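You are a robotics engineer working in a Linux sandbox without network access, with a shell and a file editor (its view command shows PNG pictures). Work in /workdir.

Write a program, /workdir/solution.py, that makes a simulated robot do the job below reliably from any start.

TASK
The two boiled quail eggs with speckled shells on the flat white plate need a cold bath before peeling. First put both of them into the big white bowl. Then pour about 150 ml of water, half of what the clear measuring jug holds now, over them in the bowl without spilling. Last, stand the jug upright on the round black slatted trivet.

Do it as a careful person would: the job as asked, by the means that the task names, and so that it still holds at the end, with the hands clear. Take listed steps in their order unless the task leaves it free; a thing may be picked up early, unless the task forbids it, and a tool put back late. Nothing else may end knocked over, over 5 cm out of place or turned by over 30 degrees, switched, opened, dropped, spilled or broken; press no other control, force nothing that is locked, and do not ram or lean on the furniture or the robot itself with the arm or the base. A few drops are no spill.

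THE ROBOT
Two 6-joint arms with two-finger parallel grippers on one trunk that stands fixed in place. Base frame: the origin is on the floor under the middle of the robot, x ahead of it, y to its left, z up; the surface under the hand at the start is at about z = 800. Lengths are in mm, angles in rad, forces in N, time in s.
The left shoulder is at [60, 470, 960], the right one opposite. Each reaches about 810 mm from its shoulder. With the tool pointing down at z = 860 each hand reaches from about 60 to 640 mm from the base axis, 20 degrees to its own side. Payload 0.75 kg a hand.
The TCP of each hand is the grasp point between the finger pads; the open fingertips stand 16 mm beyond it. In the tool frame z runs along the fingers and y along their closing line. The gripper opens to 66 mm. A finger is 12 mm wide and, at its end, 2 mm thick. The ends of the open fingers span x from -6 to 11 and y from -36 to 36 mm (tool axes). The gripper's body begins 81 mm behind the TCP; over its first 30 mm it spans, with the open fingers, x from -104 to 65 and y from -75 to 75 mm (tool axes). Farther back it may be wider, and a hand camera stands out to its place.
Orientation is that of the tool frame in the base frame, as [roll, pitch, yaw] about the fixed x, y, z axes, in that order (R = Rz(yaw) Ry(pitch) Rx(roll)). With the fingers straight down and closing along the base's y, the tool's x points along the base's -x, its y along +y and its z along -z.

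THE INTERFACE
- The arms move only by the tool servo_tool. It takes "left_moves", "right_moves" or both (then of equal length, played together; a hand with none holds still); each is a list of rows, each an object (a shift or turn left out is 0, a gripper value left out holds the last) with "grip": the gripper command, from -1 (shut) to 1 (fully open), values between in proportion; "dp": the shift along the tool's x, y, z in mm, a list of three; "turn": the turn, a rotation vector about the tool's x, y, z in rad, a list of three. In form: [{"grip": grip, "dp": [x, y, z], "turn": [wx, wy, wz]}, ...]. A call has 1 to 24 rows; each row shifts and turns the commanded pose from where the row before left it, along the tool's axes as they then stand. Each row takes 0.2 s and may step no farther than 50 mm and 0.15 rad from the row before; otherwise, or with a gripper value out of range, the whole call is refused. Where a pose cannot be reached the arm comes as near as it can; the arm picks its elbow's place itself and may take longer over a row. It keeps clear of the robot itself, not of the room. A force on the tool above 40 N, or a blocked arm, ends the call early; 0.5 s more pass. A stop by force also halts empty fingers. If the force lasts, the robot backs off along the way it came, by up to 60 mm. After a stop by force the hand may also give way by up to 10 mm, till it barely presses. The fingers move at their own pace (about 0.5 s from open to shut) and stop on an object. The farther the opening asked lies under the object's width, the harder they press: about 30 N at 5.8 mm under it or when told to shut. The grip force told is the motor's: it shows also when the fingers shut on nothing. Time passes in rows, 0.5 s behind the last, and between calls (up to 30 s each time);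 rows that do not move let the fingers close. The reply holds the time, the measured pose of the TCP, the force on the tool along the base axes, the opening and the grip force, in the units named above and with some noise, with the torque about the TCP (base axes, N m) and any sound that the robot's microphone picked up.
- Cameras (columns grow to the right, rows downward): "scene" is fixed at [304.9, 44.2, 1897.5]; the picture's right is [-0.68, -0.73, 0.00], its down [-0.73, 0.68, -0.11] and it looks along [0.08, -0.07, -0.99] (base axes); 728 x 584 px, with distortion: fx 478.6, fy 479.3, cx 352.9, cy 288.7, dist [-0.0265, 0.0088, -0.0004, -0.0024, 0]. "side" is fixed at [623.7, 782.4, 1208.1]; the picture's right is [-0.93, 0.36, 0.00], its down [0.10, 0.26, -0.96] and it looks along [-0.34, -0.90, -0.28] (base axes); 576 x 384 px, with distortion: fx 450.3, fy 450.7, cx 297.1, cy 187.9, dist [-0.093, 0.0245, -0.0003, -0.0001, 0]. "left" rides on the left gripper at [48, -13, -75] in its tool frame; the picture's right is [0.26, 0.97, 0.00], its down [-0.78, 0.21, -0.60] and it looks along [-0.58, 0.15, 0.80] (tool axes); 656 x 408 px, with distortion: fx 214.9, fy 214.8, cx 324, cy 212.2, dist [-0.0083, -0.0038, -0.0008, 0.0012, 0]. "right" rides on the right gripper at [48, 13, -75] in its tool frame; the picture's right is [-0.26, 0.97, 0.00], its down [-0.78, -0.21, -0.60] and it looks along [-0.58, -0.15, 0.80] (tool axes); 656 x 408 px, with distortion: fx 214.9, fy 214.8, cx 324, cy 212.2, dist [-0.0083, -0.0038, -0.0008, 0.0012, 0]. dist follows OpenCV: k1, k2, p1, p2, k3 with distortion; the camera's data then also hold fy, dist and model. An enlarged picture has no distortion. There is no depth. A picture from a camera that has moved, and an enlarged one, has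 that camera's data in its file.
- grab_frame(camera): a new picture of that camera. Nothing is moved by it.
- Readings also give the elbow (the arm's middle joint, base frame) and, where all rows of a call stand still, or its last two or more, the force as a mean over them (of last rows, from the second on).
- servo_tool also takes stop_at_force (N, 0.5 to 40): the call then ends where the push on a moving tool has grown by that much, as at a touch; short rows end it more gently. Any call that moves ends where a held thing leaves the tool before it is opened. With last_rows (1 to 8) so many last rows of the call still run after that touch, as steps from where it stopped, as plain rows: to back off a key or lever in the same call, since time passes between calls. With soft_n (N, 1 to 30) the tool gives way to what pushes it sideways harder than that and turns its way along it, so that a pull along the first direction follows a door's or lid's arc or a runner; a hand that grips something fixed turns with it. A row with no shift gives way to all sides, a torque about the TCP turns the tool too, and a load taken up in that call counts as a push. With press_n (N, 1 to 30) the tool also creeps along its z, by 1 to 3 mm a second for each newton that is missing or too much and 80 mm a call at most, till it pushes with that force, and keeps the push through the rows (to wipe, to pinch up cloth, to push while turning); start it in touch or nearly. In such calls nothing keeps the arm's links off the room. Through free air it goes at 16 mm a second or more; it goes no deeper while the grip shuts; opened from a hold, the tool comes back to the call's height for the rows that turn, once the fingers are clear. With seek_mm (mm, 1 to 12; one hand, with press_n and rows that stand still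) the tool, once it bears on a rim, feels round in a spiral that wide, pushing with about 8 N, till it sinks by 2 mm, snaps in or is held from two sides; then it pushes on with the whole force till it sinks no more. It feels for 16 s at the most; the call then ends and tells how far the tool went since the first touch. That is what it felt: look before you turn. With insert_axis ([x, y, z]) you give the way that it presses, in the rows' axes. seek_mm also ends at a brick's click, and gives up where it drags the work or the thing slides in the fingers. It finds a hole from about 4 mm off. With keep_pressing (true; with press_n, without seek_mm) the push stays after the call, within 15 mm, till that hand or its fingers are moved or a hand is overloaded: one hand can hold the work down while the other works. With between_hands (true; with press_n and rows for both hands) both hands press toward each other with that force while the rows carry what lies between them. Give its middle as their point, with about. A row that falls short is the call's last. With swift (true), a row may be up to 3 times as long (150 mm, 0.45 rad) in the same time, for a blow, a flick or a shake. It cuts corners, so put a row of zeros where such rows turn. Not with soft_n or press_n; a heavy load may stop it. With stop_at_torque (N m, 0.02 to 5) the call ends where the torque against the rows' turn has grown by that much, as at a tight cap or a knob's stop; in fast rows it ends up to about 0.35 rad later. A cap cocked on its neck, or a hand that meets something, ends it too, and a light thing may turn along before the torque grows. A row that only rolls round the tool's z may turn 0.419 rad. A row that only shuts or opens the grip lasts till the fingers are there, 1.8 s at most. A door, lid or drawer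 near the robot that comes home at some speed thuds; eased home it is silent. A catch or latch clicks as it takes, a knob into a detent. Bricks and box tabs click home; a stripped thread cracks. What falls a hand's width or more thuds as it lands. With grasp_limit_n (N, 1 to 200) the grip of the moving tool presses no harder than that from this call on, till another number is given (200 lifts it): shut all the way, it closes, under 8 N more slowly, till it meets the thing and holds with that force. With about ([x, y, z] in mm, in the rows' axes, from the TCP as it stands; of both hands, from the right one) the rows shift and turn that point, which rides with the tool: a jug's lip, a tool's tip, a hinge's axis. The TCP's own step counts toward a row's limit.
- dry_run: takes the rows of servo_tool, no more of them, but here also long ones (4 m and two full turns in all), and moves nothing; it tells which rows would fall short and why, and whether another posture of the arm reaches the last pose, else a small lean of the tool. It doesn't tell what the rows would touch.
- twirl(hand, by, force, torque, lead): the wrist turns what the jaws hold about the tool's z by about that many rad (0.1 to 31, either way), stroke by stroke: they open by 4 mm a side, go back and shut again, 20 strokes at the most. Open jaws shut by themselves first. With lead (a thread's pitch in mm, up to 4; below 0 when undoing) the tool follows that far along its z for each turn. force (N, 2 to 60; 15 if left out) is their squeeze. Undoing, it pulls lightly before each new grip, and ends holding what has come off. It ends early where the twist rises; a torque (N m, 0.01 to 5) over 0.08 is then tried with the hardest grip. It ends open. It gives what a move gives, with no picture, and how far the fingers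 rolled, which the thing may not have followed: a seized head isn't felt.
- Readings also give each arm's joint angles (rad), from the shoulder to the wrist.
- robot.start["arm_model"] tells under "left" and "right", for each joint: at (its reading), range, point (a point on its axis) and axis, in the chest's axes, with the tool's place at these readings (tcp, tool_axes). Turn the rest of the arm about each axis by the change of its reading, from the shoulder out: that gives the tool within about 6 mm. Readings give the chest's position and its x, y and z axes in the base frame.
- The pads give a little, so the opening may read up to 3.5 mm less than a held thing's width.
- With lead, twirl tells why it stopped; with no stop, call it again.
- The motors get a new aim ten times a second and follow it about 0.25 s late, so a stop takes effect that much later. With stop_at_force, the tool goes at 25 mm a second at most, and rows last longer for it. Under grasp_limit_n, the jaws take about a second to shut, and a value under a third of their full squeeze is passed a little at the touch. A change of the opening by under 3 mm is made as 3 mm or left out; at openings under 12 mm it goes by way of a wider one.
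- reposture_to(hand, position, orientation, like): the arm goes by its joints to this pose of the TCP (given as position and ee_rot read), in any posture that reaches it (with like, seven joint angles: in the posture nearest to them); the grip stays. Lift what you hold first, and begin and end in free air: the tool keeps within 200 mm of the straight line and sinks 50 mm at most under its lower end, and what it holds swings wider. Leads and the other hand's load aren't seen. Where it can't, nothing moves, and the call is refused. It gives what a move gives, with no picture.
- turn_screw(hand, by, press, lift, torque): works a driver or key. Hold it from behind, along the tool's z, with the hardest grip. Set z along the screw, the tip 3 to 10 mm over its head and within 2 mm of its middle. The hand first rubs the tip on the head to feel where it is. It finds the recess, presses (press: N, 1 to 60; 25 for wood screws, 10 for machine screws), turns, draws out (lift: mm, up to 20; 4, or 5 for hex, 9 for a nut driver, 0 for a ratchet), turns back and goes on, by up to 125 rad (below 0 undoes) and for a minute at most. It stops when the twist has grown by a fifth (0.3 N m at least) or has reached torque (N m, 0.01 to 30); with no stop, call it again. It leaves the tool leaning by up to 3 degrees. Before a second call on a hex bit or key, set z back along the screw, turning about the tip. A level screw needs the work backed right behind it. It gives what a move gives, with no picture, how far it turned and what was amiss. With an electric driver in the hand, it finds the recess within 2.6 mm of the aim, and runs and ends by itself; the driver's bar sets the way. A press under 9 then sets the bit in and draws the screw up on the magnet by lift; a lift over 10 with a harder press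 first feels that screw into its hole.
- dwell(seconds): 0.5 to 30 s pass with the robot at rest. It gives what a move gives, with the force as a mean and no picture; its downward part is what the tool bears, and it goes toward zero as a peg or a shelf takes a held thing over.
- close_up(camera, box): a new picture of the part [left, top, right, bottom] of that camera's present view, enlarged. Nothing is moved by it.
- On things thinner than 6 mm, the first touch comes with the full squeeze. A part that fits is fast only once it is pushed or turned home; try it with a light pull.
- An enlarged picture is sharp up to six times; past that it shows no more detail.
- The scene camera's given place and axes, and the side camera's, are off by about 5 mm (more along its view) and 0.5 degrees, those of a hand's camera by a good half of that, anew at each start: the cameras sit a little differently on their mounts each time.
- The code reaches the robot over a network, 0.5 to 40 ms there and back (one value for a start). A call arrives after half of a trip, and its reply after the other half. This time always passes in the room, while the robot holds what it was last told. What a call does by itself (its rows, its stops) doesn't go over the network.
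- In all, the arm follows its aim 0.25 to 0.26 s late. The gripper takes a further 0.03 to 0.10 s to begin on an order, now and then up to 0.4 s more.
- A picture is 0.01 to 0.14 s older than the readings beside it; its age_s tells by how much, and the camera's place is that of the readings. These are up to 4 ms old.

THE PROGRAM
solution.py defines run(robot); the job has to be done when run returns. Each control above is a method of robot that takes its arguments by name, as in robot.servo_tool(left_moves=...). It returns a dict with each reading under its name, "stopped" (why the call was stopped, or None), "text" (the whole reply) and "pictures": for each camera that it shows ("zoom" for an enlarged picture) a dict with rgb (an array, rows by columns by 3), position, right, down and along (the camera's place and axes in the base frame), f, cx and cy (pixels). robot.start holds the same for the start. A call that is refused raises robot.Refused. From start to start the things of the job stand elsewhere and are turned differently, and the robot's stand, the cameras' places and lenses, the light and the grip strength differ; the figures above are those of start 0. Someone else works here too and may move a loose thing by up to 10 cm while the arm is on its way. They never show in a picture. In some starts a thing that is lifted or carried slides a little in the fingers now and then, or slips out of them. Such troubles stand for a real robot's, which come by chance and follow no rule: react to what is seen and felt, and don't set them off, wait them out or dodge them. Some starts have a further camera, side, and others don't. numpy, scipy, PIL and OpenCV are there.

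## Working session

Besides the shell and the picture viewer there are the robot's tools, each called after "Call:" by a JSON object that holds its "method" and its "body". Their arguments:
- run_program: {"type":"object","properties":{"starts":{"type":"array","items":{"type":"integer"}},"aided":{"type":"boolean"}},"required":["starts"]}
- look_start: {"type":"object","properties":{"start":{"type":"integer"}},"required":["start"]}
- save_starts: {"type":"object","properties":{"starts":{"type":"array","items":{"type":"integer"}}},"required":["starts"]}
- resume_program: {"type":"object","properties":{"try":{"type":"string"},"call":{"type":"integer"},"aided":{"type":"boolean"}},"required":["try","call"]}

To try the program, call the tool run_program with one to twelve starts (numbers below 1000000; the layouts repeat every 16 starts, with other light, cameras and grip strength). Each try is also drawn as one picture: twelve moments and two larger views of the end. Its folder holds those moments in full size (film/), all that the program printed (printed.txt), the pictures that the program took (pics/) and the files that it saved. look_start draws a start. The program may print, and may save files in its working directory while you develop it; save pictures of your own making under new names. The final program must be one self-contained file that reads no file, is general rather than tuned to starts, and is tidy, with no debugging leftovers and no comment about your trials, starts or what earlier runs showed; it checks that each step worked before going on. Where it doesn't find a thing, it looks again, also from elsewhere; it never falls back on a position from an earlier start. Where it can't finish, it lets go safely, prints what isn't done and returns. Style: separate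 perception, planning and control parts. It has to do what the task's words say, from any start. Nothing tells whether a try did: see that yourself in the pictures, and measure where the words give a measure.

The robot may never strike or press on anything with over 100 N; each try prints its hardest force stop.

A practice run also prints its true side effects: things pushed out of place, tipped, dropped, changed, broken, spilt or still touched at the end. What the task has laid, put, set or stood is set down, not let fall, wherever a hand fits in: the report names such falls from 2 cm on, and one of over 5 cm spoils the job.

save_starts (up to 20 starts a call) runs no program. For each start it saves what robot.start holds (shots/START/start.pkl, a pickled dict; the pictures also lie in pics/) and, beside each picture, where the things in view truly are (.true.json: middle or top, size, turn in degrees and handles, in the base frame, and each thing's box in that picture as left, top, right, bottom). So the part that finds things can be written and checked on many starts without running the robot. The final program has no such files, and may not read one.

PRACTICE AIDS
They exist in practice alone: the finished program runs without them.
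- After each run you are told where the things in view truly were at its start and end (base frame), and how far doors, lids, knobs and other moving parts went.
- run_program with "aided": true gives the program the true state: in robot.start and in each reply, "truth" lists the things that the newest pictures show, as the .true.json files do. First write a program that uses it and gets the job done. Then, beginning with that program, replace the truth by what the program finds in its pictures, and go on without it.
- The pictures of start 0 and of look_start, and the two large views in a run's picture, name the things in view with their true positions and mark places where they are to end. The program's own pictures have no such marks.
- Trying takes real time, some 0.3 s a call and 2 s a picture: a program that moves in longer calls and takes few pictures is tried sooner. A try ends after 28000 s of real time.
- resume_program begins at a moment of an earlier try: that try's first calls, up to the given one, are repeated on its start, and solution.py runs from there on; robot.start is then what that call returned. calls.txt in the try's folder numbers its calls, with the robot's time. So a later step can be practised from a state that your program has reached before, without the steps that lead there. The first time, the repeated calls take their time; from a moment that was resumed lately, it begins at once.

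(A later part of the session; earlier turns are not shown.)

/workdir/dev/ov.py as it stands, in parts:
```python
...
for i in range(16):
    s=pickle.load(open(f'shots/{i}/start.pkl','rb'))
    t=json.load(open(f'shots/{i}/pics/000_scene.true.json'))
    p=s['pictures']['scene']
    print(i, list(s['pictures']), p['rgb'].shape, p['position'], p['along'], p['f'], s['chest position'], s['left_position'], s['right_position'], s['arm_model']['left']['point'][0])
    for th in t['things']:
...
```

View /workdir/dev/ov0.png

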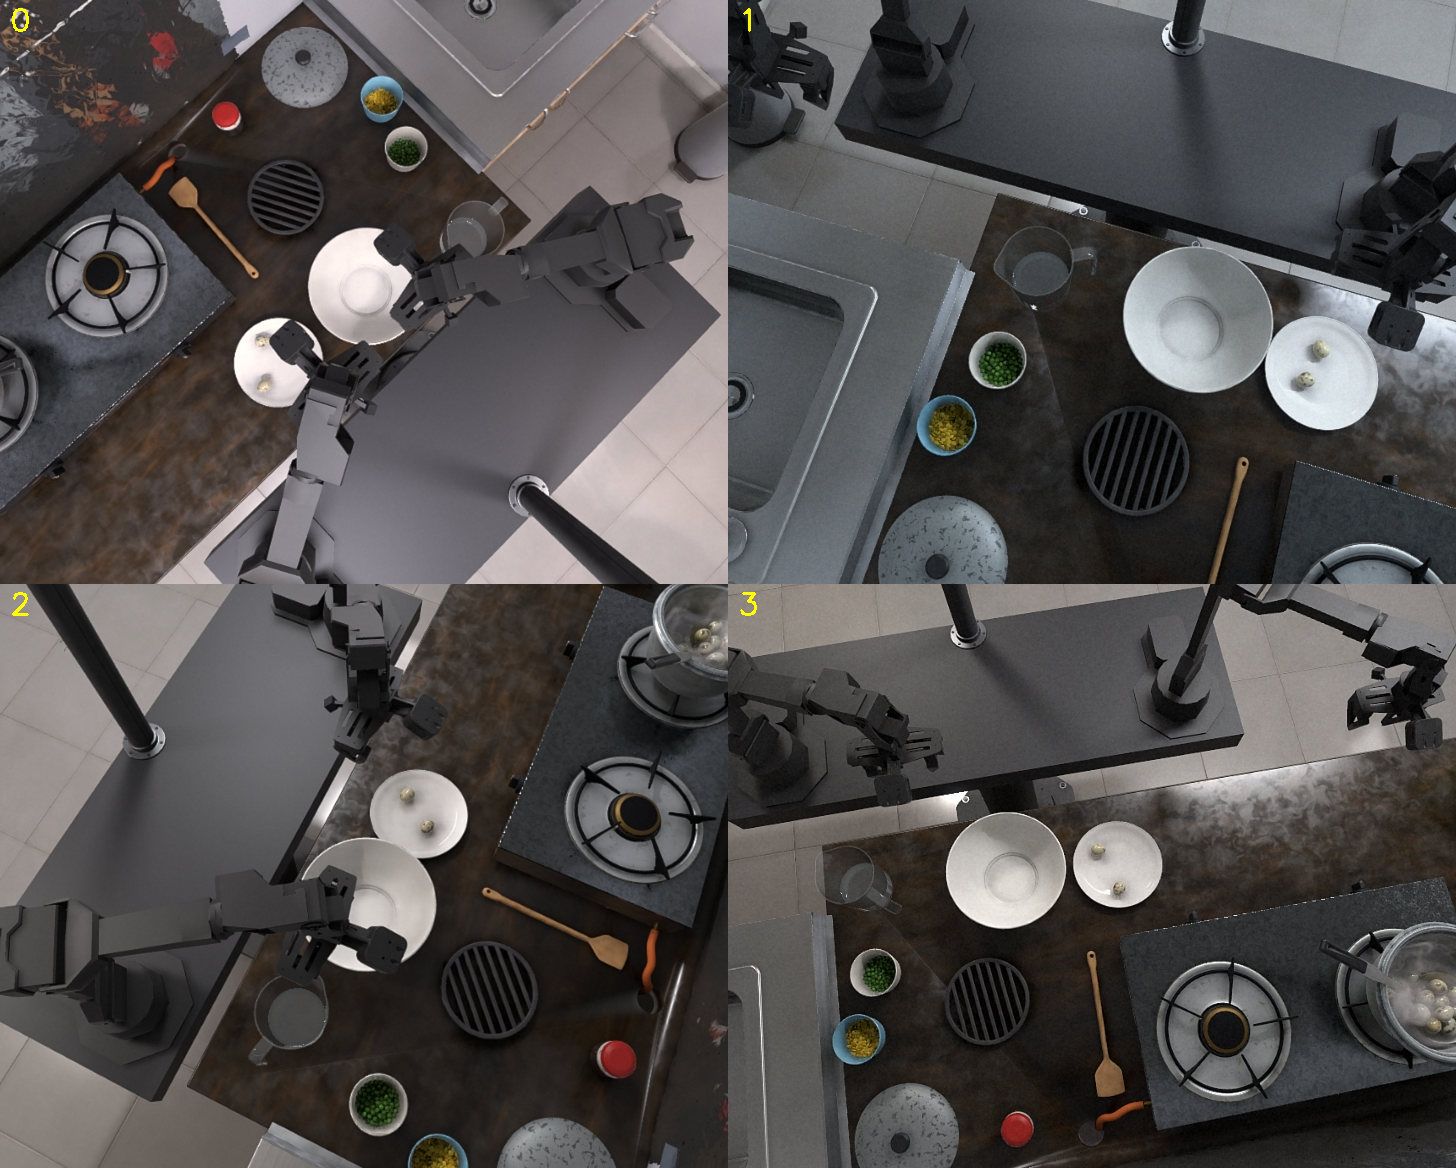

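View /workdir/dev/ov1.png

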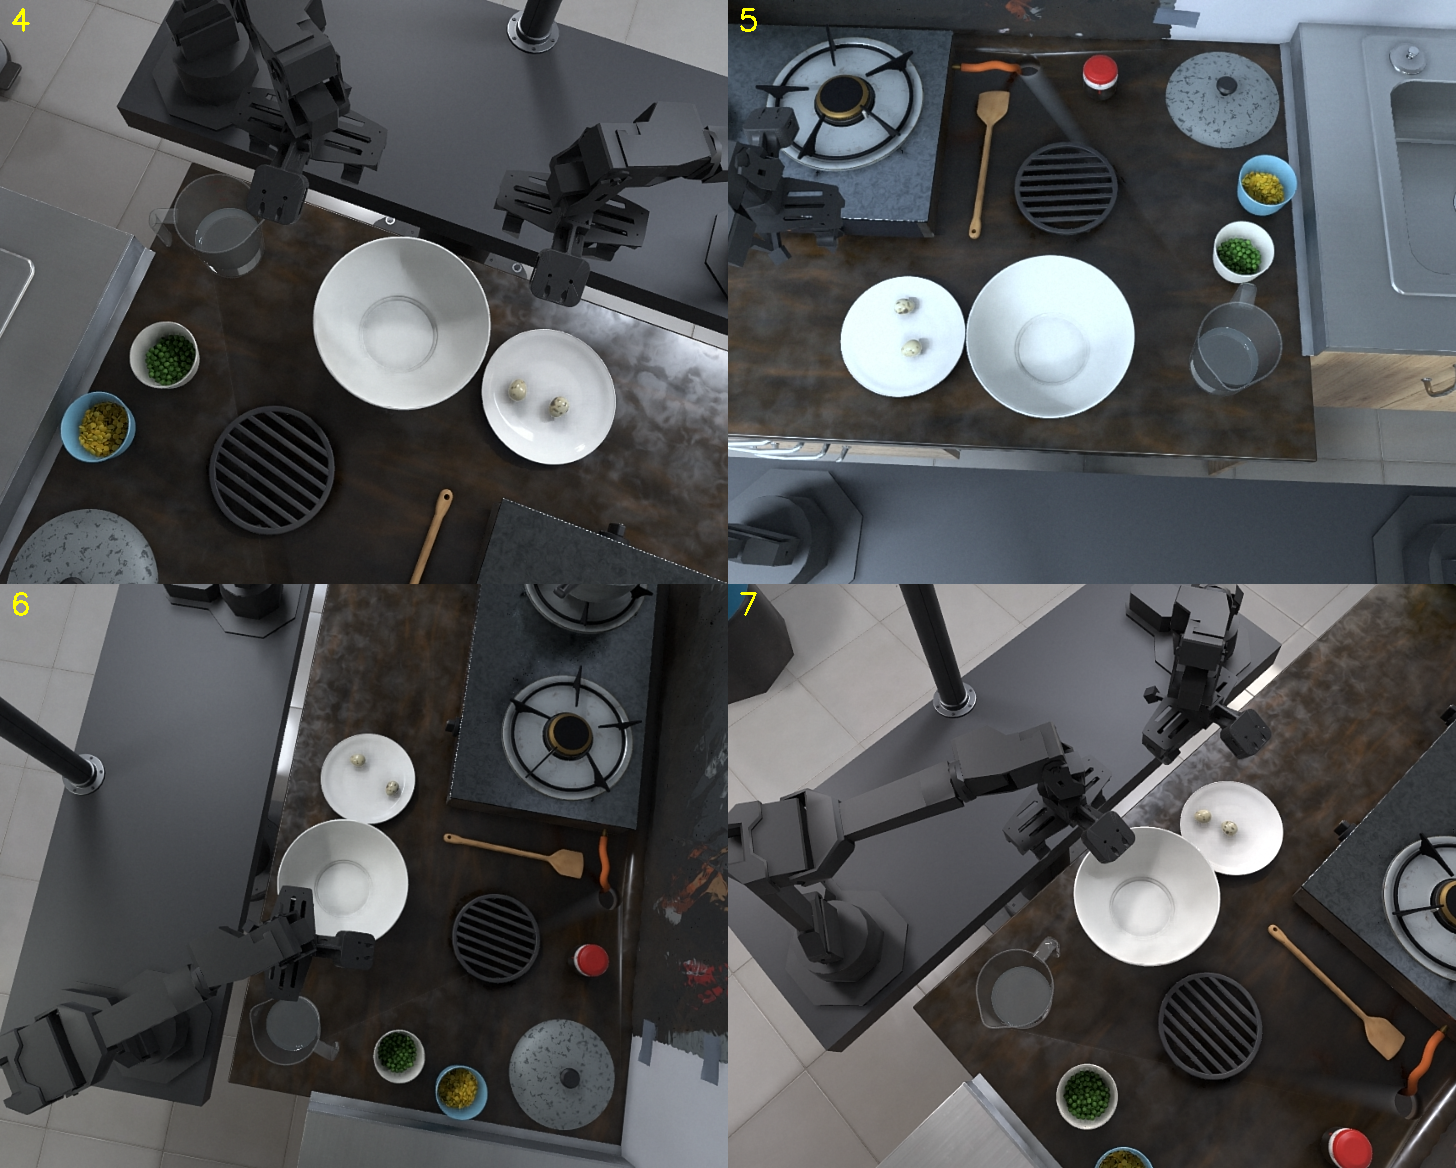

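View /workdir/dev/ov2.png

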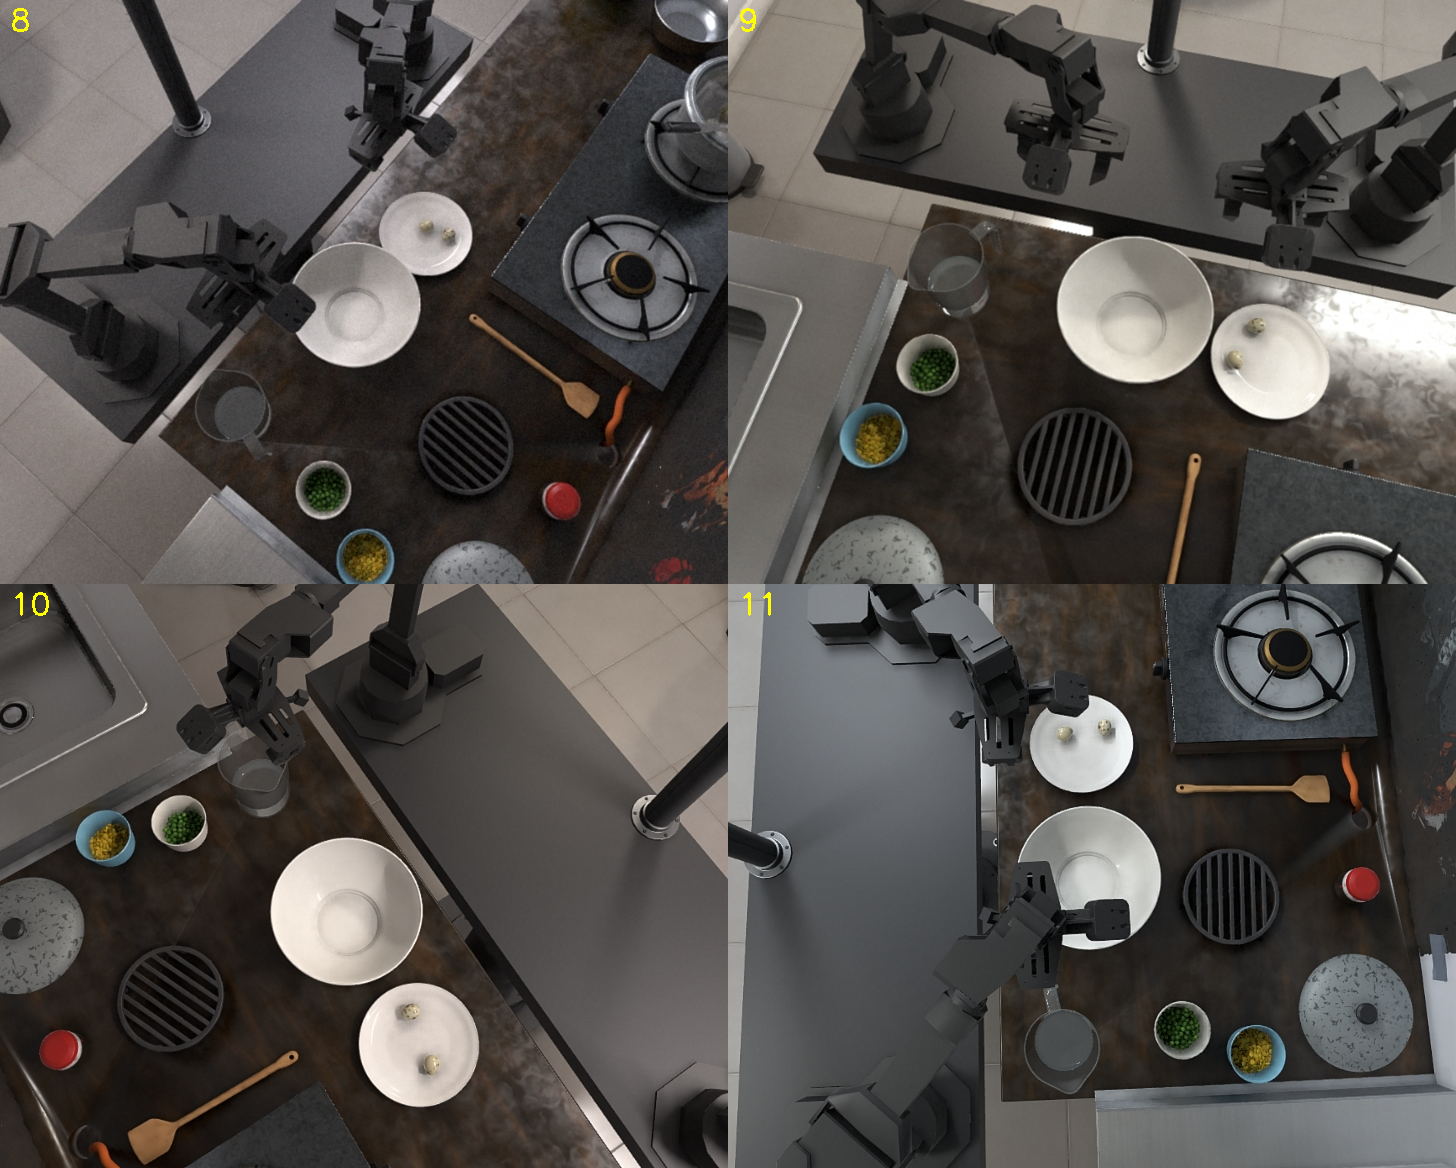

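View /workdir/dev/ov3.png

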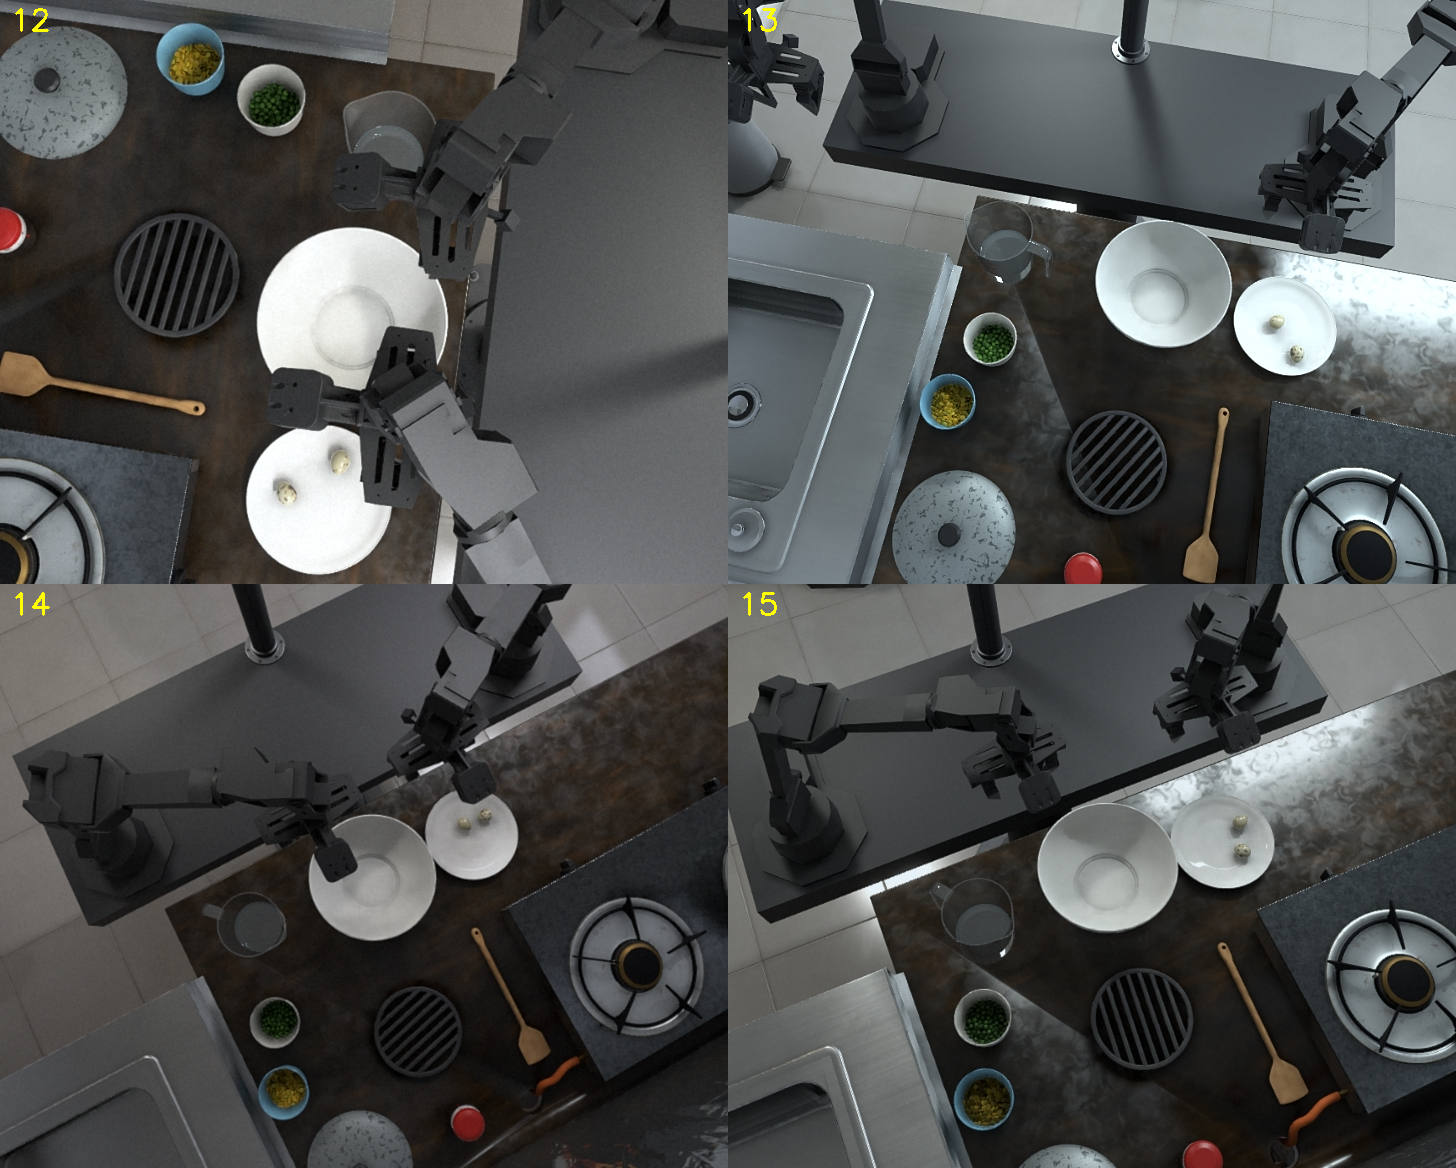

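```bash
cd /workdir; cat > dev/ov2.py <<'E'
import pickle, json, sys, numpy as np, cv2
ims=[]
for i in range(16):
    s=pickle.load(open(f'shots/{i}/start.pkl','rb'))
    p=s['pictures']['side']
    print(i, p['rgb'].shape, p['position'], p['along'], p['f'], s['pictures']['left']['f'], s['pictures']['left']['rgb'].shape)
    im=cv2.resize(p['rgb'],(576,384))
    cv2.putText(im,str(i),(10,30),0,1,(255,255,0),2)
    ims.append(im)
for k in range(2):
    a=ims[9*k:9*k+9]
    while len(a)<9: a.append(a[0]*0)
    cv2.imwrite(f'dev/ovs{k}.png',np.vstack([np.hstack(a[:3]),np.hstack(a[3:6]),np.hstack(a[6:])])[...,::-1])
E
python3 dev/ov2.py
```

```text
0 (384, 576, 3) [ 623.7  782.4 1208.1] [-0.3446 -0.8973 -0.2757] 450.3 214.9 (408, 656, 3)
1 (384, 576, 3) [  93.4  822.4 1241.3] [ 0.3154 -0.8776 -0.361 ] 387.1 214.9 (408, 656, 3)
2 (384, 576, 3) [ 257.7  691.  1361.4] [ 0.1213 -0.8869 -0.4457] 446.7 214.9 (408, 656, 3)
3 (384, 576, 3) [ 600.9 1105.6 1427.8] [-0.2165 -0.8878 -0.406 ] 480.7 214.9 (408, 656, 3)
4 (384, 576, 3) [ 638.  1035.2 1330.5] [-0.2192 -0.9255 -0.3089] 480.7 214.9 (408, 656, 3)
5 (384, 576, 3) [ 234.9 1196.7 1306.4] [ 0.1351 -0.9483 -0.2871] 480.7 214.9 (408, 656, 3)
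6 (384, 576, 3) [ 817.9  808.5 1277.6] [-0.4264 -0.8618 -0.2747] 480.7 214.9 (408, 656, 3)
7 (384, 576, 3) [ 748.2  611.6 1371.1] [-0.4785 -0.7465 -0.4624] 464.9 214.9 (408, 656, 3)
8 (384, 576, 3) [ 599.2  669.7 1346.5] [-0.2661 -0.8647 -0.426 ] 453.0 214.9 (408, 656, 3)
9 (384, 576, 3) [ 495.3 1085.6 1464.6] [-0.0932 -0.8991 -0.4277] 480.7 214.9 (408, 656, 3)
10 (384, 576, 3) [ 731.6  817.  1387.5] [-0.3082 -0.8689 -0.3874] 480.7 214.9 (408, 656, 3)
11 (384, 576, 3) [ 526.1  785.4 1192.6] [-0.2244 -0.9377 -0.2654] 439.1 214.9 (408, 656, 3)
12 (384, 576, 3) [ 365.9  837.2 1300.9] [-0.0089 -0.9158 -0.4016] 423.6 214.9 (408, 656, 3)
13 (384, 576, 3) [ 613.5  898.  1243.7] [-0.2155 -0.9119 -0.3493] 404.8 214.9 (408, 656, 3)
14 (384, 576, 3) [ 478.3  788.9 1226.4] [-0.1333 -0.9421 -0.3077] 430.9 214.9 (408, 656, 3)
15 (384, 576, 3) [ 528.   826.9 1217.6] [-0.2187 -0.9288 -0.2991] 428.6 214.9 (408, 656, 3)
```

View /workdir/dev/ovs0.png

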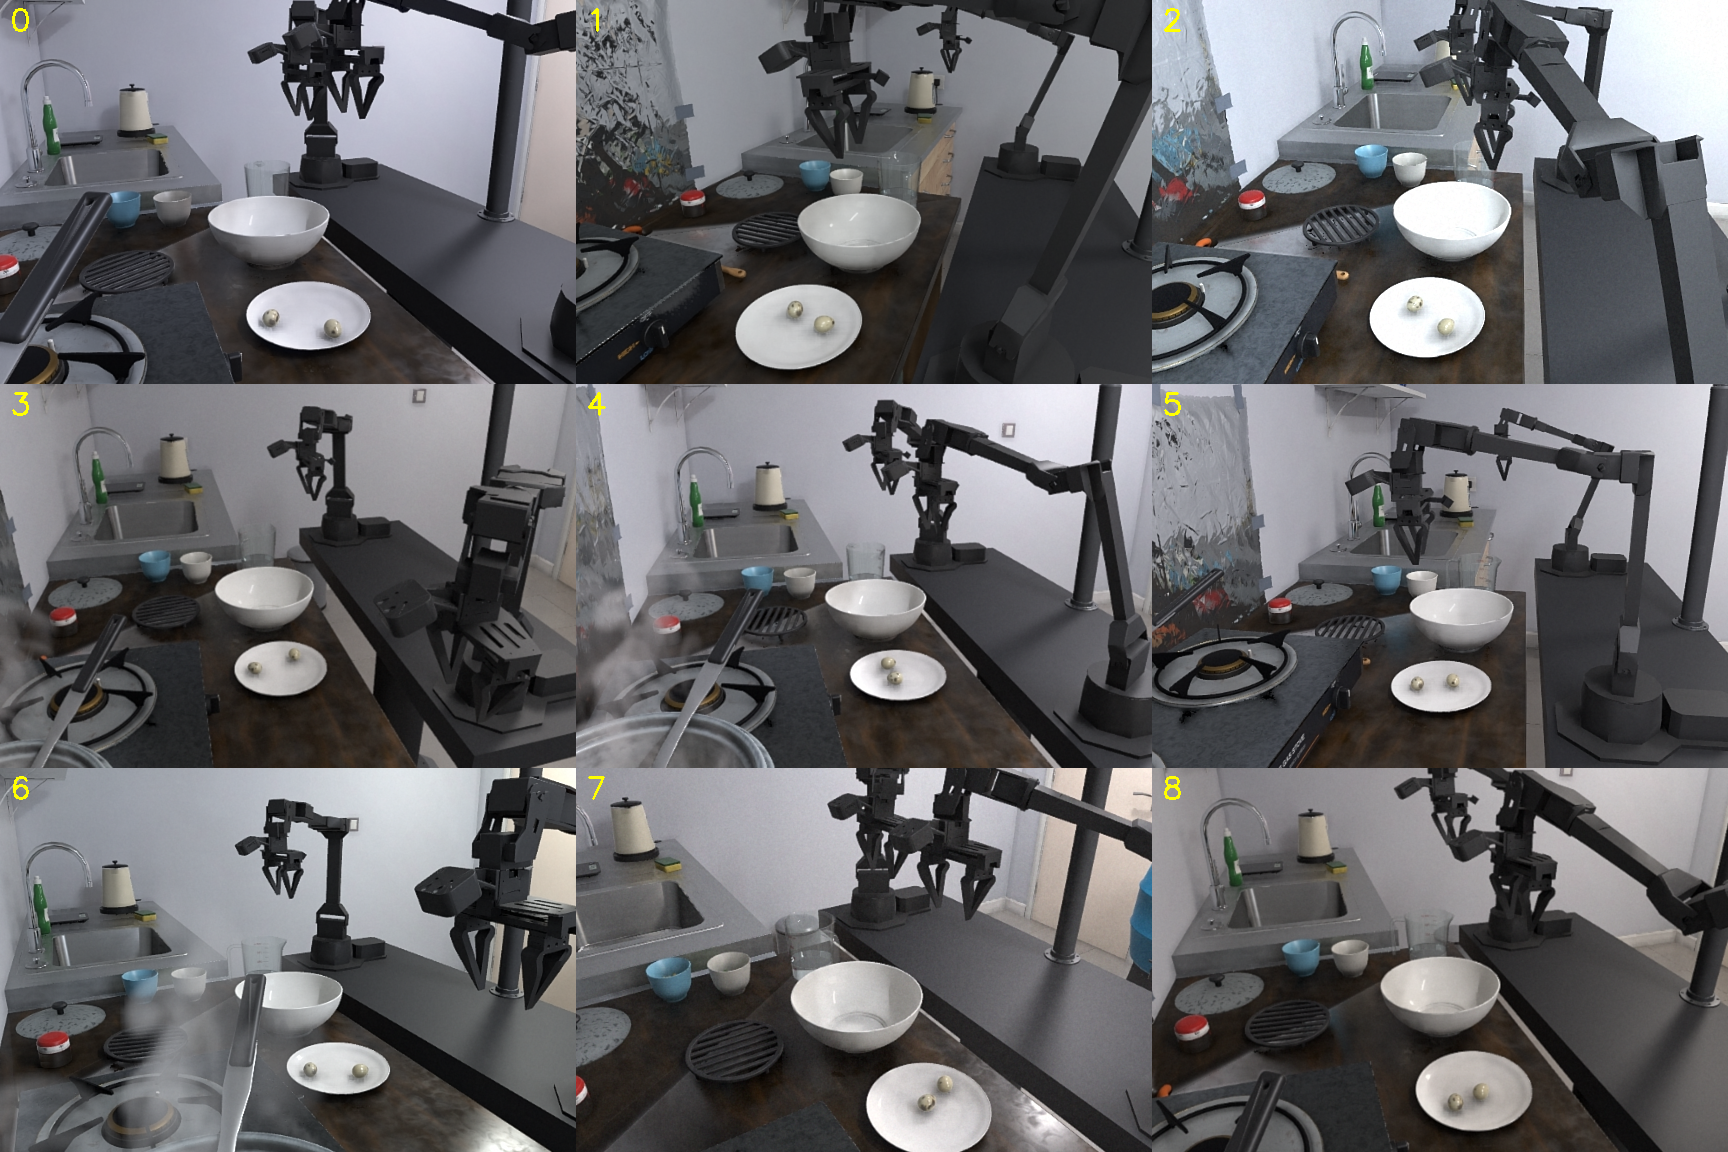

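```bash
cd /workdir; cat > dev/base.py <<'E'
import numpy as np, pickle, time
from scipy.spatial.transform import Rotation as Rot
np.set_printoptions(precision=3, suppress=True, linewidth=160)
LOG=[]
def rec(tag, r):
    LOG.append((tag, r)); return r
def dump():
    pickle.dump(LOG, open('log.pkl','wb'))
def pose_of(r, h):
    return np.array(r[h+'_position'],float), Rot.from_euler('xyz', r[h+'_ee_rot']).as_matrix()
def down(yaw, pitch=0.0):
    """tool whose -x faces `yaw`, fingers pitched from straight down toward that heading"""
    R0=np.array([[-1,0,0],[0,1,0],[0,0,-1.]])
    return Rot.from_euler('z',yaw).as_matrix()@Rot.from_euler('y',-pitch).as_matrix()@R0
def rows_between(p0,R0,p1,R1,step=40,ang=0.12,n=None):
    rv=Rot.from_matrix(R0.T@R1).as_rotvec()
    n=n or max(1,int(np.ceil(max(np.linalg.norm(p1-p0)/step,np.linalg.norm(rv)/ang))))
    rows=[];R=R0
    for i in range(n):
        rows.append({'dp':(R.T@(p1-p0)/n).tolist(),'turn':(rv/n).tolist()})
        R=R@Rot.from_rotvec(rv/n).as_matrix()
    return rows
E
cat dev/base.py > solution.py; cat >> solution.py <<'E'
def run(robot):
    r=rec('start',robot.start)
    def show(tag,r,h='right'):
        print(tag, r['time'], r[h+'_position'], r[h+'_ee_rot'], r[h+'_force'], r[h+'_joint angles'], list(r.get('pictures',{})), r['stopped'])
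    show('start',r)
    t=time.time()
    r=rec('z',robot.servo_tool(right_moves=[{'dp':[0,0,0]}])); show('zero',r); print(r['text']); print(r.keys(), time.time()-t)
    r=rec('z',robot.servo_tool(right_moves=[{'dp':[0,0,0]}])); show('zero',r)
    for k in range(3):
        r=rec('z',robot.servo_tool(right_moves=[{'dp':[-30,0,0]}])); show('x30',r)
    for k in range(3):
        r=rec('z',robot.servo_tool(right_moves=[{'dp':[0,0,-2]}])); show('z2',r)
    t=time.time()
    r=rec('dw',robot.dwell(seconds=1)); show('dwell',r); print(r['text'], time.time()-t)
    t=time.time()
    d=robot.dry_run(right_moves=[{'dp':[-100,0,0]},{'dp':[-500,0,0]}]); print(d, time.time()-t)
    t=time.time()
    r=rec('scene',robot.grab_frame(camera='scene')); print(r['text'], r.keys(), time.time()-t)
    for th in r['truth']:
        if th['name']=='measuring jug':
            print(th)
            b=th['box']; b=[b[0]-15,b[1]-15,b[2]+15,b[3]+15]
            t=time.time()
            z=rec('zoom',robot.close_up(camera='scene',box=b)); print(z['text'],{k:v for k,v in z['pictures']['zoom'].items() if k!='rgb'},z['pictures']['zoom']['rgb'].shape, time.time()-t)
            c=np.array(th['centre']); hd=np.array(th['handles'][0])
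    r=robot.dwell(seconds=0.5)
    for i,(yaw,pitch,back,z) in enumerate([(0.9,0,100,1050),(0.9,0.8,170,980),(0.9,1.4,190,900)]):
        p,R=pose_of(r,'right')
        d=np.array([np.cos(yaw),np.sin(yaw),0])
        p1=c-back*d; p1[2]=z
        rows=rows_between(p,R,p1,down(yaw,pitch))
        r=rec('view%d'%i,robot.servo_tool(right_moves=rows)); show('view',r); print(p1)
        r=rec('g%d'%i,robot.grab_frame(camera='right'))
        for th in r['truth']:
            if th['name']=='measuring jug':
                b=th['box']; b=[max(0,b[0]-15),max(0,b[1]-15),min(655,b[2]+15),min(407,b[3]+15)]
                z=rec('zoom',robot.close_up(camera='right',box=b))
        r=robot.dwell(seconds=0.5)
    dump()
E
```

```text
(no output)
```

Call:
{"method": "run_program", "body": {"starts": [1], "aided": true}}

```text
start 1: the program crashed; ended at 8 s after 11 calls; force stops 0; side effects: none; picture: runs/002_start1/film.png
truly, at the start (base frame, mm): quail egg middle [402.0, 376.0, 819.0], turned -61.0 degrees; serving bowl middle [370.0, 160.0, 850.0], turned -90.0 degrees; quail egg middle [340.0, 392.0, 819.0], turned -142.0 degrees; measuring jug middle [359.0, -106.0, 872.0], turned 118.0 degrees; trivet middle [616.0, 128.0, 809.0], turned -1.0 degrees; side plate middle [380.0, 400.0, 810.0], turned -90.0 degrees; right burner knob middle [539.0, 532.0, 851.0], turned to 0.0 degrees (shut 0.0, open 160.0)
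truly, at the end (base frame, mm): quail egg middle [402.0, 376.0, 819.0], turned -61.0 degrees; serving bowl middle [370.0, 160.0, 850.0], turned -90.0 degrees; quail egg middle [340.0, 392.0, 819.0], turned -142.0 degrees; measuring jug middle [359.0, -106.0, 872.0], turned 118.0 degrees; trivet middle [616.0, 128.0, 809.0], turned -1.0 degrees; side plate middle [380.0, 400.0, 810.0], turned -90.0 degrees; right burner knob middle [539.0, 532.0, 851.0], turned to 0.0 degrees (shut 0.0, open 160.0)
truly, parts that move: right burner knob turns from 0 (shut) to 160 (open) degrees: 0 at the start, 0 to 0 on the way, 0 at the end
t_mean force: [-11.94, 0.16, -10.18]
right_wrist_torque: [0.09, -0.29, 0.05]
right_grip_width: 66.0
right_gripper_force: 0.0
right_joint angles: [0.0, -0.038, 0.0, 1.26, 0.002, 1.923, 0.002]
right_elbow: [107.9, -470.0, 1262.2]
chest position: [0.1, 0.1, 959.9]
chest axes: [[1.0, 0.0, 0.0], [0.0, 1.0, 0.0], [0.0, 0.0, 1.0]] 1.44696044921875
{'stopped': None, 'text': 'right hand would fall short: row 2 (row 2: joint 5 at its end (1 is at the shoulder); short by 485.0 mm and 0.0 rad; no clear posture reaches the last pose from here)', 'right hand would fall short': 'row 2 (row 2: joint 5 at its end (1 is at the shoulder); short by 485.0 mm and 0.0 rad; no clear posture reaches the last pose from here)', 'truth': [{'name': 'quail egg', 'centre': [402.0, 376.0, 819.0], 'size': [34.0, 27.0, 27.0], 'yaw': -61.0, 'tilt': 1, 'foot_top_z': [806.0, 833.0]}, {'name': 'serving bowl', 'centre': [370.0, 160.0, 850.0], 'size': [250.0, 246.0, 100.0], 'yaw': -90.0, 'tilt': 0, 'foot_top_z': [800.0, 900.0]}, {'name': 'quail egg', 'centre': [340.0, 392.0, 819.0], 'size': [34.0, 27.0, 27.0], 'yaw': -142.0, 'tilt': 1, 'foot_top_z': [806.0, 833.0]}, {'name': 'measuring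 jug', 'centre': [359.0, -106.0, 872.0], 'size': [173.0, 120.0, 145.0], 'yaw': 118.0, 'tilt': 0, 'foot_top_z': [800.0, 945.0], 'handles': [[321.0, -35.0, 880.0]]}, {'name': 'trivet', 'centre': [616.0, 128.0, 809.0], 'size': [180.0, 180.0, 18.0], 'yaw': -1.0, 'tilt': 0, 'foot_top_z': [800.0, 818.0]}, {'name': 'side plate', 'centre': [380.0, 400.0, 810.0], 'size': [200.0, 197.0, 20.0], 'yaw': -90.0, 'tilt': 0, 'foot_top_z': [800.0, 820.0]}, {'name': 'right burner knob', 'centre': [539.0, 532.0, 851.0], 'handles': [[531.0, 532.0, 851.0]], 'moves': 'turns', 'axis': [-1.0, 0.0, 0.0], 'pivot': [548.0, 532.0, 851.0], 'now': 0.0, 'shut_open': [0.0, 160.0]}], 'pictures': {}} 0.230682373046875
taken dict_keys(['stopped', 'text', 'taken', 'truth', 'pictures']) 1.3581771850585938
{'name': 'measuring jug', 'centre': [359.0, -106.0, 872.0], 'size': [173.0, 120.0, 145.0], 'yaw': 118.0, 'tilt': 0, 'foot_top_z': [800.0, 945.0], 'handles': [[321.0, -35.0, 880.0]]}
Traceback (most recent call last):
  File "solution.py", line 44, in run
    b=th['box']; b=[b[0]-15,b[1]-15,b[2]+15,b[3]+15]
      ~~^^^^^^^
KeyError: 'box'
```

```bash
cd /workdir; ls -R runs; cat runs/002_start1/printed.txt | head -80; cat runs/002_start1/calls.txt
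```

```text
runs:
002_start1

runs/002_start1:
calls.txt
film
film.png
pics
printed.txt
solution.py

runs/002_start1/film:
00_0s.png
01_0s.png
02_5s.png
03_5s.png
04_5s.png
05_5s.png
06_8s.png
07_8s.png
08_8s.png
09_8s.png
10_8s.png
11_8s.png

runs/002_start1/pics:
000_left.json
000_left.png
000_right.json
000_right.png
000_scene.json
000_scene.png
000_side.json
000_side.png
012_scene.json
012_scene.png
start 0.0 [300.4, -469.7, 1158.6] [3.14, -0.005, 3.138] [-0.3, -0.7, 0.2] [0.0, -0.337, 0.0, 1.583, 0.002, 1.901, 0.002] ['scene', 'right', 'left', 'side'] None
zero 0.8 [300.3, -469.6, 1158.6] [3.14, -0.005, 3.14] [-0.6, 2.2, -1.8] [0.0, -0.337, 0.0, 1.583, 0.003, 1.901, 0.002] [] None
time: 0.8
left_position: [317.3, 341.3, 1107.7]
left_ee_rot: [3.138, -0.007, 3.14]
left_force: [-1.5, 1.3, -1.7]
left_mean force: [-1.69, 0.79, -1.69]
left_wrist_torque: [-0.08, -0.08, 0.02]
left_grip_width: 66.0
left_gripper_force: 0.1
left_joint angles: [0.464, -0.222, 0.0, 1.653, 0.0, 1.717, 0.463]
left_elbow: [53.0, 473.0, 1266.1]
right_position: [300.3, -469.6, 1158.6]
right_ee_rot: [3.14, -0.005, 3.14]
right_force: [-0.6, 2.2, -1.8]
right_mean force: [-0.69, 1.11, -1.72]
right_wrist_torque: [-0.07, -0.34, -0.08]
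right_grip_width: 66.0
right_gripper_force: 0.0
right_joint angles: [0.0, -0.337, 0.0, 1.583, 0.003, 1.901, 0.002]
right_elbow: [16.9, -470.0, 1263.2]
right joints allow a turn about the tool's z of: [2.967, -2.967]
chest position: [0.1, 0.1, 959.9]
chest axes: [[1.0, 0.0, 0.0], [0.0, 1.0, 0.0], [0.0, 0.0, 1.0]]
dict_keys(['stopped', 'text', 'time', 'left_position', 'left_ee_rot', 'left_force', 'left_mean force', 'left_wrist_torque', 'left_grip_width', 'left_gripper_force', 'left_joint angles', 'left_elbow', 'right_position', 'right_ee_rot', 'right_force', 'right_mean force', 'right_wrist_torque', 'right_grip_width', 'right_gripper_force', 'right_joint angles', 'right_elbow', "right joints allow a turn about the tool's z of", 'chest position', 'chest axes', 'truth', 'pictures']) 1.1906006336212158
zero 1.5 [300.3, -469.6, 1158.6] [3.14, -0.005, 3.138] [-0.8, 1.7, -1.7] [0.0, -0.337, 0.0, 1.583, 0.003, 1.901, 0.002] [] None
x30 2.5 [327.0, -469.8, 1158.1] [3.14, -0.011, 3.138] [-11.0, 1.4, -9.9] [0.0, -0.248, 0.0, 1.506, 0.003, 1.897, 0.002] [] None
x30 3.2 [355.3, -469.5, 1158.4] [3.14, -0.009, 3.14] [-11.4, -0.9, -10.0] [0.0, -0.157, 0.0, 1.414, 0.002, 1.894, 0.003] [] None
x30 3.9 [388.1, -469.7, 1158.0] [3.14, -0.003, 3.14] [-12.9, 1.2, -12.2] [0.0, -0.051, 0.0, 1.3, 0.002, 1.897, 0.002] [] None
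z2 4.7 [388.5, -469.8, 1159.9] [3.14, -0.002, 3.14] [-13.5, 0.4, -12.7] [0.0, -0.047, 0.0, 1.288, 0.002, 1.904, 0.002] [] None
z2 5.4 [388.8, -469.8, 1161.7] [3.14, -0.002, 3.14] [-14.9, 0.5, -12.0] [0.0, -0.044, 0.0, 1.278, 0.002, 1.909, 0.002] [] None
z2 6.1 [389.0, -469.9, 1165.0] [3.14, -0.002, 3.14] [-13.8, 0.5, -13.0] [0.0, -0.04, 0.0, 1.26, 0.002, 1.923, 0.002] [] None
dwell 7.7 [389.2, -470.0, 1165.2] [3.14, -0.002, 3.14] [-11.0, 0.4, -9.8] [0.0, -0.038, 0.0, 1.26, 0.002, 1.923, 0.002] [] None
time: 7.7
left_position: [317.4, 341.3, 1107.9]
left_ee_rot: [3.138, -0.007, 3.14]
left_force: [-1.0, 0.4, -1.0]
left_mean force: [-1.49, 0.89, -1.15]
left_wrist_torque: [-0.06, -0.05, -0.01]
left_grip_width: 66.0
left_gripper_force: 0.0
left_joint angles: [0.464, -0.222, 0.0, 1.653, 0.0, 1.719, 0.463]
left_elbow: [53.0, 473.0, 1266.1]
right_position: [389.2, -470.0, 1165.2]
right_ee_rot: [3.14, -0.002, 3.14]
right_force: [-11.0, 0.4, -9.8]
right_mean force: [-11.94, 0.16, -10.18]
right_wrist_torque: [0.09, -0.29, 0.05]
right_grip_width: 66.0
right_gripper_force: 0.0
right_joint angles: [0.0, -0.038, 0.0, 1.26, 0.002, 1.923, 0.002]
right_elbow: [107.9, -470.0, 1262.2]
chest position: [0.1, 0.1, 959.9]
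chest axes: [[1.0, 0.0, 0.0], [0.0, 1.0, 0.0], [0.0, 0.0, 1.0]] 1.44696044921875
{'stopped': None, 'text': 'right hand would fall short: row 2 (row 2: joint 5 at its end (1 is at the shoulder); short by 485.0 mm and 0.0 rad; no clear posture reaches the last pose from here)', 'right hand would fall short': 'row 2 (row 2: joint 5 at its end (1 is at the shoulder); short by 485.0 mm and 0.0 rad; no clear posture reaches the last pose from here)', 'truth': [{'name': 'quail egg', 'centre': [402.0, 376.0, 819.0], 'size': [34.0, 27.0, 27.0], 'yaw': -61.0, 'tilt': 1, 'foot_top_z': [806.0, 833.0]}, {'name': 'serving bowl', 'centre': [370.0, 160.0, 850.0], 'size': [250.0, 246.0, 100.0], 'yaw': -90.0, 'tilt': 0, 'foot_top_z': [800.0, 900.0]}, {'name': 'quail egg', 'centre': [340.0, 392.0, 819.0], 'size': [34.0, 27.0, 27.0], 'yaw': -142.0, 'tilt': 1, 'foot_top_z': [806.0, 833.0]}, {'name': 'measuring jug', 'centre': [359.0, -106.0, 872.0], 'size': [173.0, 120.0, 145.0], 'yaw': 118.0, 'tilt': 0, 'foot_top_z': [800.0, 945.0], 'handles': [[321.0, -35.0, 880.0]]}, {'name': 'trivet', 'centre': [616.0, 128.0, 809.0], 'size': [180.0, 180.0, 18.0], 'yaw': -1.0, 'tilt': 0, 'foot_top_z': [800.0, 818.0]}, {'name': 'side plate', 'centre': [380.0, 400.0, 810.0], 'size': [200.0, 197.0, 20.0], 'yaw': -90.0, 'tilt': 0, 'foot_top_z': [800.0, 820.0]}, {'name': 'right burner knob', 'centre': [539.0, 532.0, 851.0], 'handles': [[531.0, 532.0, 851.0]], 'moves': 'turns', 'axis': [-1.0, 0.0, 0.0], 'pivot': [548.0, 532.0, 851.0], 'now': 0.0, 'shut_open': [0.0, 160.0]}], 'pictures': {}} 0.230682373046875
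taken dict_keys(['stopped', 'text', 'taken', 'truth', 'pictures']) 1.3581771850585938
{'name': 'measuring jug', 'centre': [359.0, -106.0, 872.0], 'size': [173.0, 120.0, 145.0], 'yaw': 118.0, 'tilt': 0, 'foot_top_z': [800.0, 945.0], 'handles': [[321.0, -35.0, 880.0]]}
Traceback (most recent call last):
  File "solution.py", line 44, in run
    b=th['box']; b=[b[0]-15,b[1]-15,b[2]+15,b[3]+15]
      ~~^^^^^^^
KeyError: 'box'
1 0.8 s servo_tool
2 1.5 s servo_tool
3 2.5 s servo_tool
4 3.2 s servo_tool
5 3.9 s servo_tool
6 4.7 s servo_tool
7 5.4 s servo_tool
8 6.1 s servo_tool
9 7.7 s dwell
10 7.7 s dry_run
11 7.7 s grab_frame
```

```bash
cd /workdir; cat >> dev/base.py <<'E'
import cv2
class Cam:
    def __init__(s,p):
        s.rgb=p.get('rgb'); s.pos=np.array(p['position'],float)
        M=np.array([p['right'],p['down'],p['along']],float).T
        u,_,vt=np.linalg.svd(M); s.R=u@vt
        s.fx=p['f']; s.fy=p.get('fy',p['f']); s.cx=p['cx']; s.cy=p['cy']
        s.dist=np.array(p.get('dist',[0]*5),float)
    def project(s,P):
        q=(np.asarray(P,float)-s.pos)@s.R
        x=q[...,0]/q[...,2]; y=q[...,1]/q[...,2]
        k1,k2,p1,p2,k3=s.dist; r2=x*x+y*y; g=1+r2*(k1+r2*(k2+r2*k3))
        return np.stack([s.fx*(x*g+2*p1*x*y+p2*(r2+2*x*x))+s.cx, s.fy*(y*g+p1*(r2+2*y*y)+2*p2*x*y)+s.cy],-1)
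    def ray(s,uv):
        uv=np.asarray(uv,float); xd=(uv[...,0]-s.cx)/s.fx; yd=(uv[...,1]-s.cy)/s.fy
        k1,k2,p1,p2,k3=s.dist; x,y=xd,yd
        for _ in range(8):
            r2=x*x+y*y; g=1+r2*(k1+r2*(k2+r2*k3))
            x,y=(xd-2*p1*x*y-p2*(r2+2*x*x))/g,(yd-p1*(r2+2*y*y)-2*p2*x*y)/g
        d=np.stack([x,y,np.ones_like(x)],-1)@s.R.T
        return d/np.linalg.norm(d,axis=-1,keepdims=True)
    def on_plane(s,uv,z):
        d=s.ray(uv); return s.pos+d*((z-s.pos[2])/d[...,2])[...,None]
def thing(r,name):
    return [t for t in r['truth'] if t['name']==name]
class Arm:
    def __init__(s,robot,h):
        s.robot=robot; s.h=h; s.p,s.R=pose_of(robot.start,h); s.r=robot.start
    def go(s,p,R=None,grip=None,step=40,ang=0.12,n=None,tag='go',**kw):
        R=s.R if R is None else R; p=np.array(p,float)
        rows=rows_between(s.p,s.R,p,R,step,ang,n)
        if grip is not None: rows[0]['grip']=grip
        for i in range(0,len(rows),24):
            s.r=rec(tag,s.robot.servo_tool(**{s.h+'_moves':rows[i:i+24]},**kw))
            if s.r['stopped']: break
        s.p,s.R=p,R
        s.show(tag)
        return s.r
    def grip(s,g,**kw):
        s.r=rec('grip',s.robot.servo_tool(**{s.h+'_moves':[{'grip':g}]},**kw)); s.show('grip'); return s.r
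    def show(s,tag):
        r=s.r;h=s.h;p,R=pose_of(r,h)
        extra=[l for l in r['text'].split('\n') if not l.startswith(('time','left','right','chest'))]
        print(tag,r['time'],'cmd',s.p,'err',p-s.p,np.degrees(Rot.from_matrix(R@s.R.T).as_rotvec()).round(1),'F',r[h+'_force'],'T',r[h+'_wrist_torque'],'w',r[h+'_grip_width'],r[h+'_gripper_force'],'q',r[h+'_joint angles'],r['stopped'],extra)
def zoom(robot,cam,camobj,P,half,tag='zoom'):
    uv=camobj.project(P); h,w=camobj.rgb.shape[:2]
    b=[int(max(0,uv[0]-half)),int(max(0,uv[1]-half)),int(min(w,uv[0]+half)),int(min(h,uv[1]+half))]
    z=rec(tag,robot.close_up(camera=cam,box=b)); return z
E
cat dev/base.py > solution.py; cat >> solution.py <<'E'
def run(robot):
    try: go(robot)
    finally: dump()
def go(robot):
    r=rec('start',robot.start)
    j=thing(r,'measuring jug')[0]; c=np.array(j['centre']); hd=np.array(j['handles'][0])
    A=Arm(robot,'right')
    sc=Cam(r['pictures']['scene'])
    z=zoom(robot,'scene',sc,c,60); print(z['text'],{k:v for k,v in z['pictures']['zoom'].items() if k!='rgb'},z['pictures']['zoom']['rgb'].shape)
    zoom(robot,'side',Cam(r['pictures']['side']),c,45)
    for i,(yaw,pitch,back,z) in enumerate([(0.9,0,60,1050),(0.9,0,60,990),(0.9,0.7,140,950),(0.9,1.2,130,900)]):
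        d=np.array([np.cos(yaw),np.sin(yaw),0])
        p1=c-back*d; p1[2]=z
        A.go(p1,down(yaw,pitch))
        r=rec('g%d'%i,robot.grab_frame(camera='right'))
        zoom(robot,'right',Cam(r['pictures']['right']),c,130)
    r=rec('g',robot.grab_frame(camera='scene'))
E
```

```text
(no output)
```

Call:
{"method": "run_program", "body": {"starts": [1], "aided": true}}

```text
start 1: the program ran to its end; ended at 6 s after 15 calls; force stops 0; side effects: none; picture: runs/003_start1/film.png
truly, at the start (base frame, mm): quail egg middle [402.0, 376.0, 819.0], turned -61.0 degrees; serving bowl middle [370.0, 160.0, 850.0], turned -90.0 degrees; quail egg middle [340.0, 392.0, 819.0], turned -142.0 degrees; measuring jug middle [359.0, -106.0, 872.0], turned 118.0 degrees; trivet middle [616.0, 128.0, 809.0], turned -1.0 degrees; side plate middle [380.0, 400.0, 810.0], turned -90.0 degrees; right burner knob middle [539.0, 532.0, 851.0], turned to 0.0 degrees (shut 0.0, open 160.0)
truly, at the end (base frame, mm): quail egg middle [402.0, 376.0, 819.0], turned -61.0 degrees; serving bowl middle [370.0, 160.0, 850.0], turned -90.0 degrees; quail egg middle [340.0, 392.0, 819.0], turned -142.0 degrees; measuring jug middle [359.0, -106.0, 872.0], turned 118.0 degrees; trivet middle [616.0, 128.0, 809.0], turned -1.0 degrees; cup of peas middle [530.0, -140.0, 838.0], turned -90.0 degrees; side plate middle [380.0, 400.0, 810.0], turned -90.0 degrees; right burner knob middle [539.0, 532.0, 851.0], turned to 0.0 degrees (shut 0.0, open 160.0); cup of sweetcorn middle [655.0, -185.0, 838.0], turned -90.0 degrees
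truly, parts that move: right burner knob turns from 0 (shut) to 160 (open) degrees: 0 at the start, 0 to 0 on the way, 0 at the end
4.85 times; it has an f, cx and cy of its own {'position': array([ 662.5,   49.2, 1916.7]), 'right': array([-0.293,  0.956,  0.   ]), 'down': array([ 0.916,  0.281, -0.285]), 'along': array([-0.273, -0.084, -0.959]), 'f': 3071.8, 'cx': 532.9, 'cy': 361.5, 'age_s': 0.122} (581, 728, 3)
go 2.5 cmd [ 321.703 -153.    1050.   ] err [-3.403 -4.6   -0.8  ] [-0.7 -0.1 -0.5] F [-9.3, -12.0, -6.8] T [-0.09, -0.05, -0.05] w 66.0 0.0 q [0.883, 0.162, 0.0, 1.401, -0.009, 1.588, -0.007] None []
go 3.5 cmd [ 321.703 -153.     990.   ] err [-1.503 -0.7    3.8  ] [-0.1 -0.6 -0.3] F [0.7, 1.5, 6.1] T [-0.21, 0.26, -0.04] w 66.0 0.1 q [0.887, 0.183, 0.0, 1.559, -0.009, 1.398, -0.009] None []
go 5.3 cmd [ 271.975 -215.666  950.   ] err [ 0.425  1.066 -5.   ] [-1.5  0.4 -0.1] F [8.7, 9.4, -1.6] T [-0.12, 0.16, -0.02] w 66.0 0.1 q [0.871, -0.346, 0.0, 2.484, 0.028, 0.33, -0.056] None []
go 6.3 cmd [ 278.191 -207.832  900.   ] err [-3.891 -4.668 39.3  ] [-16.6  12.3  -0.2] F [2.5, -0.3, 7.7] T [-0.28, 0.24, 0.12] w 66.0 0.1 q [0.869, -0.347, 0.0, 2.602, 0.258, 0.051, -0.288] None []
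```

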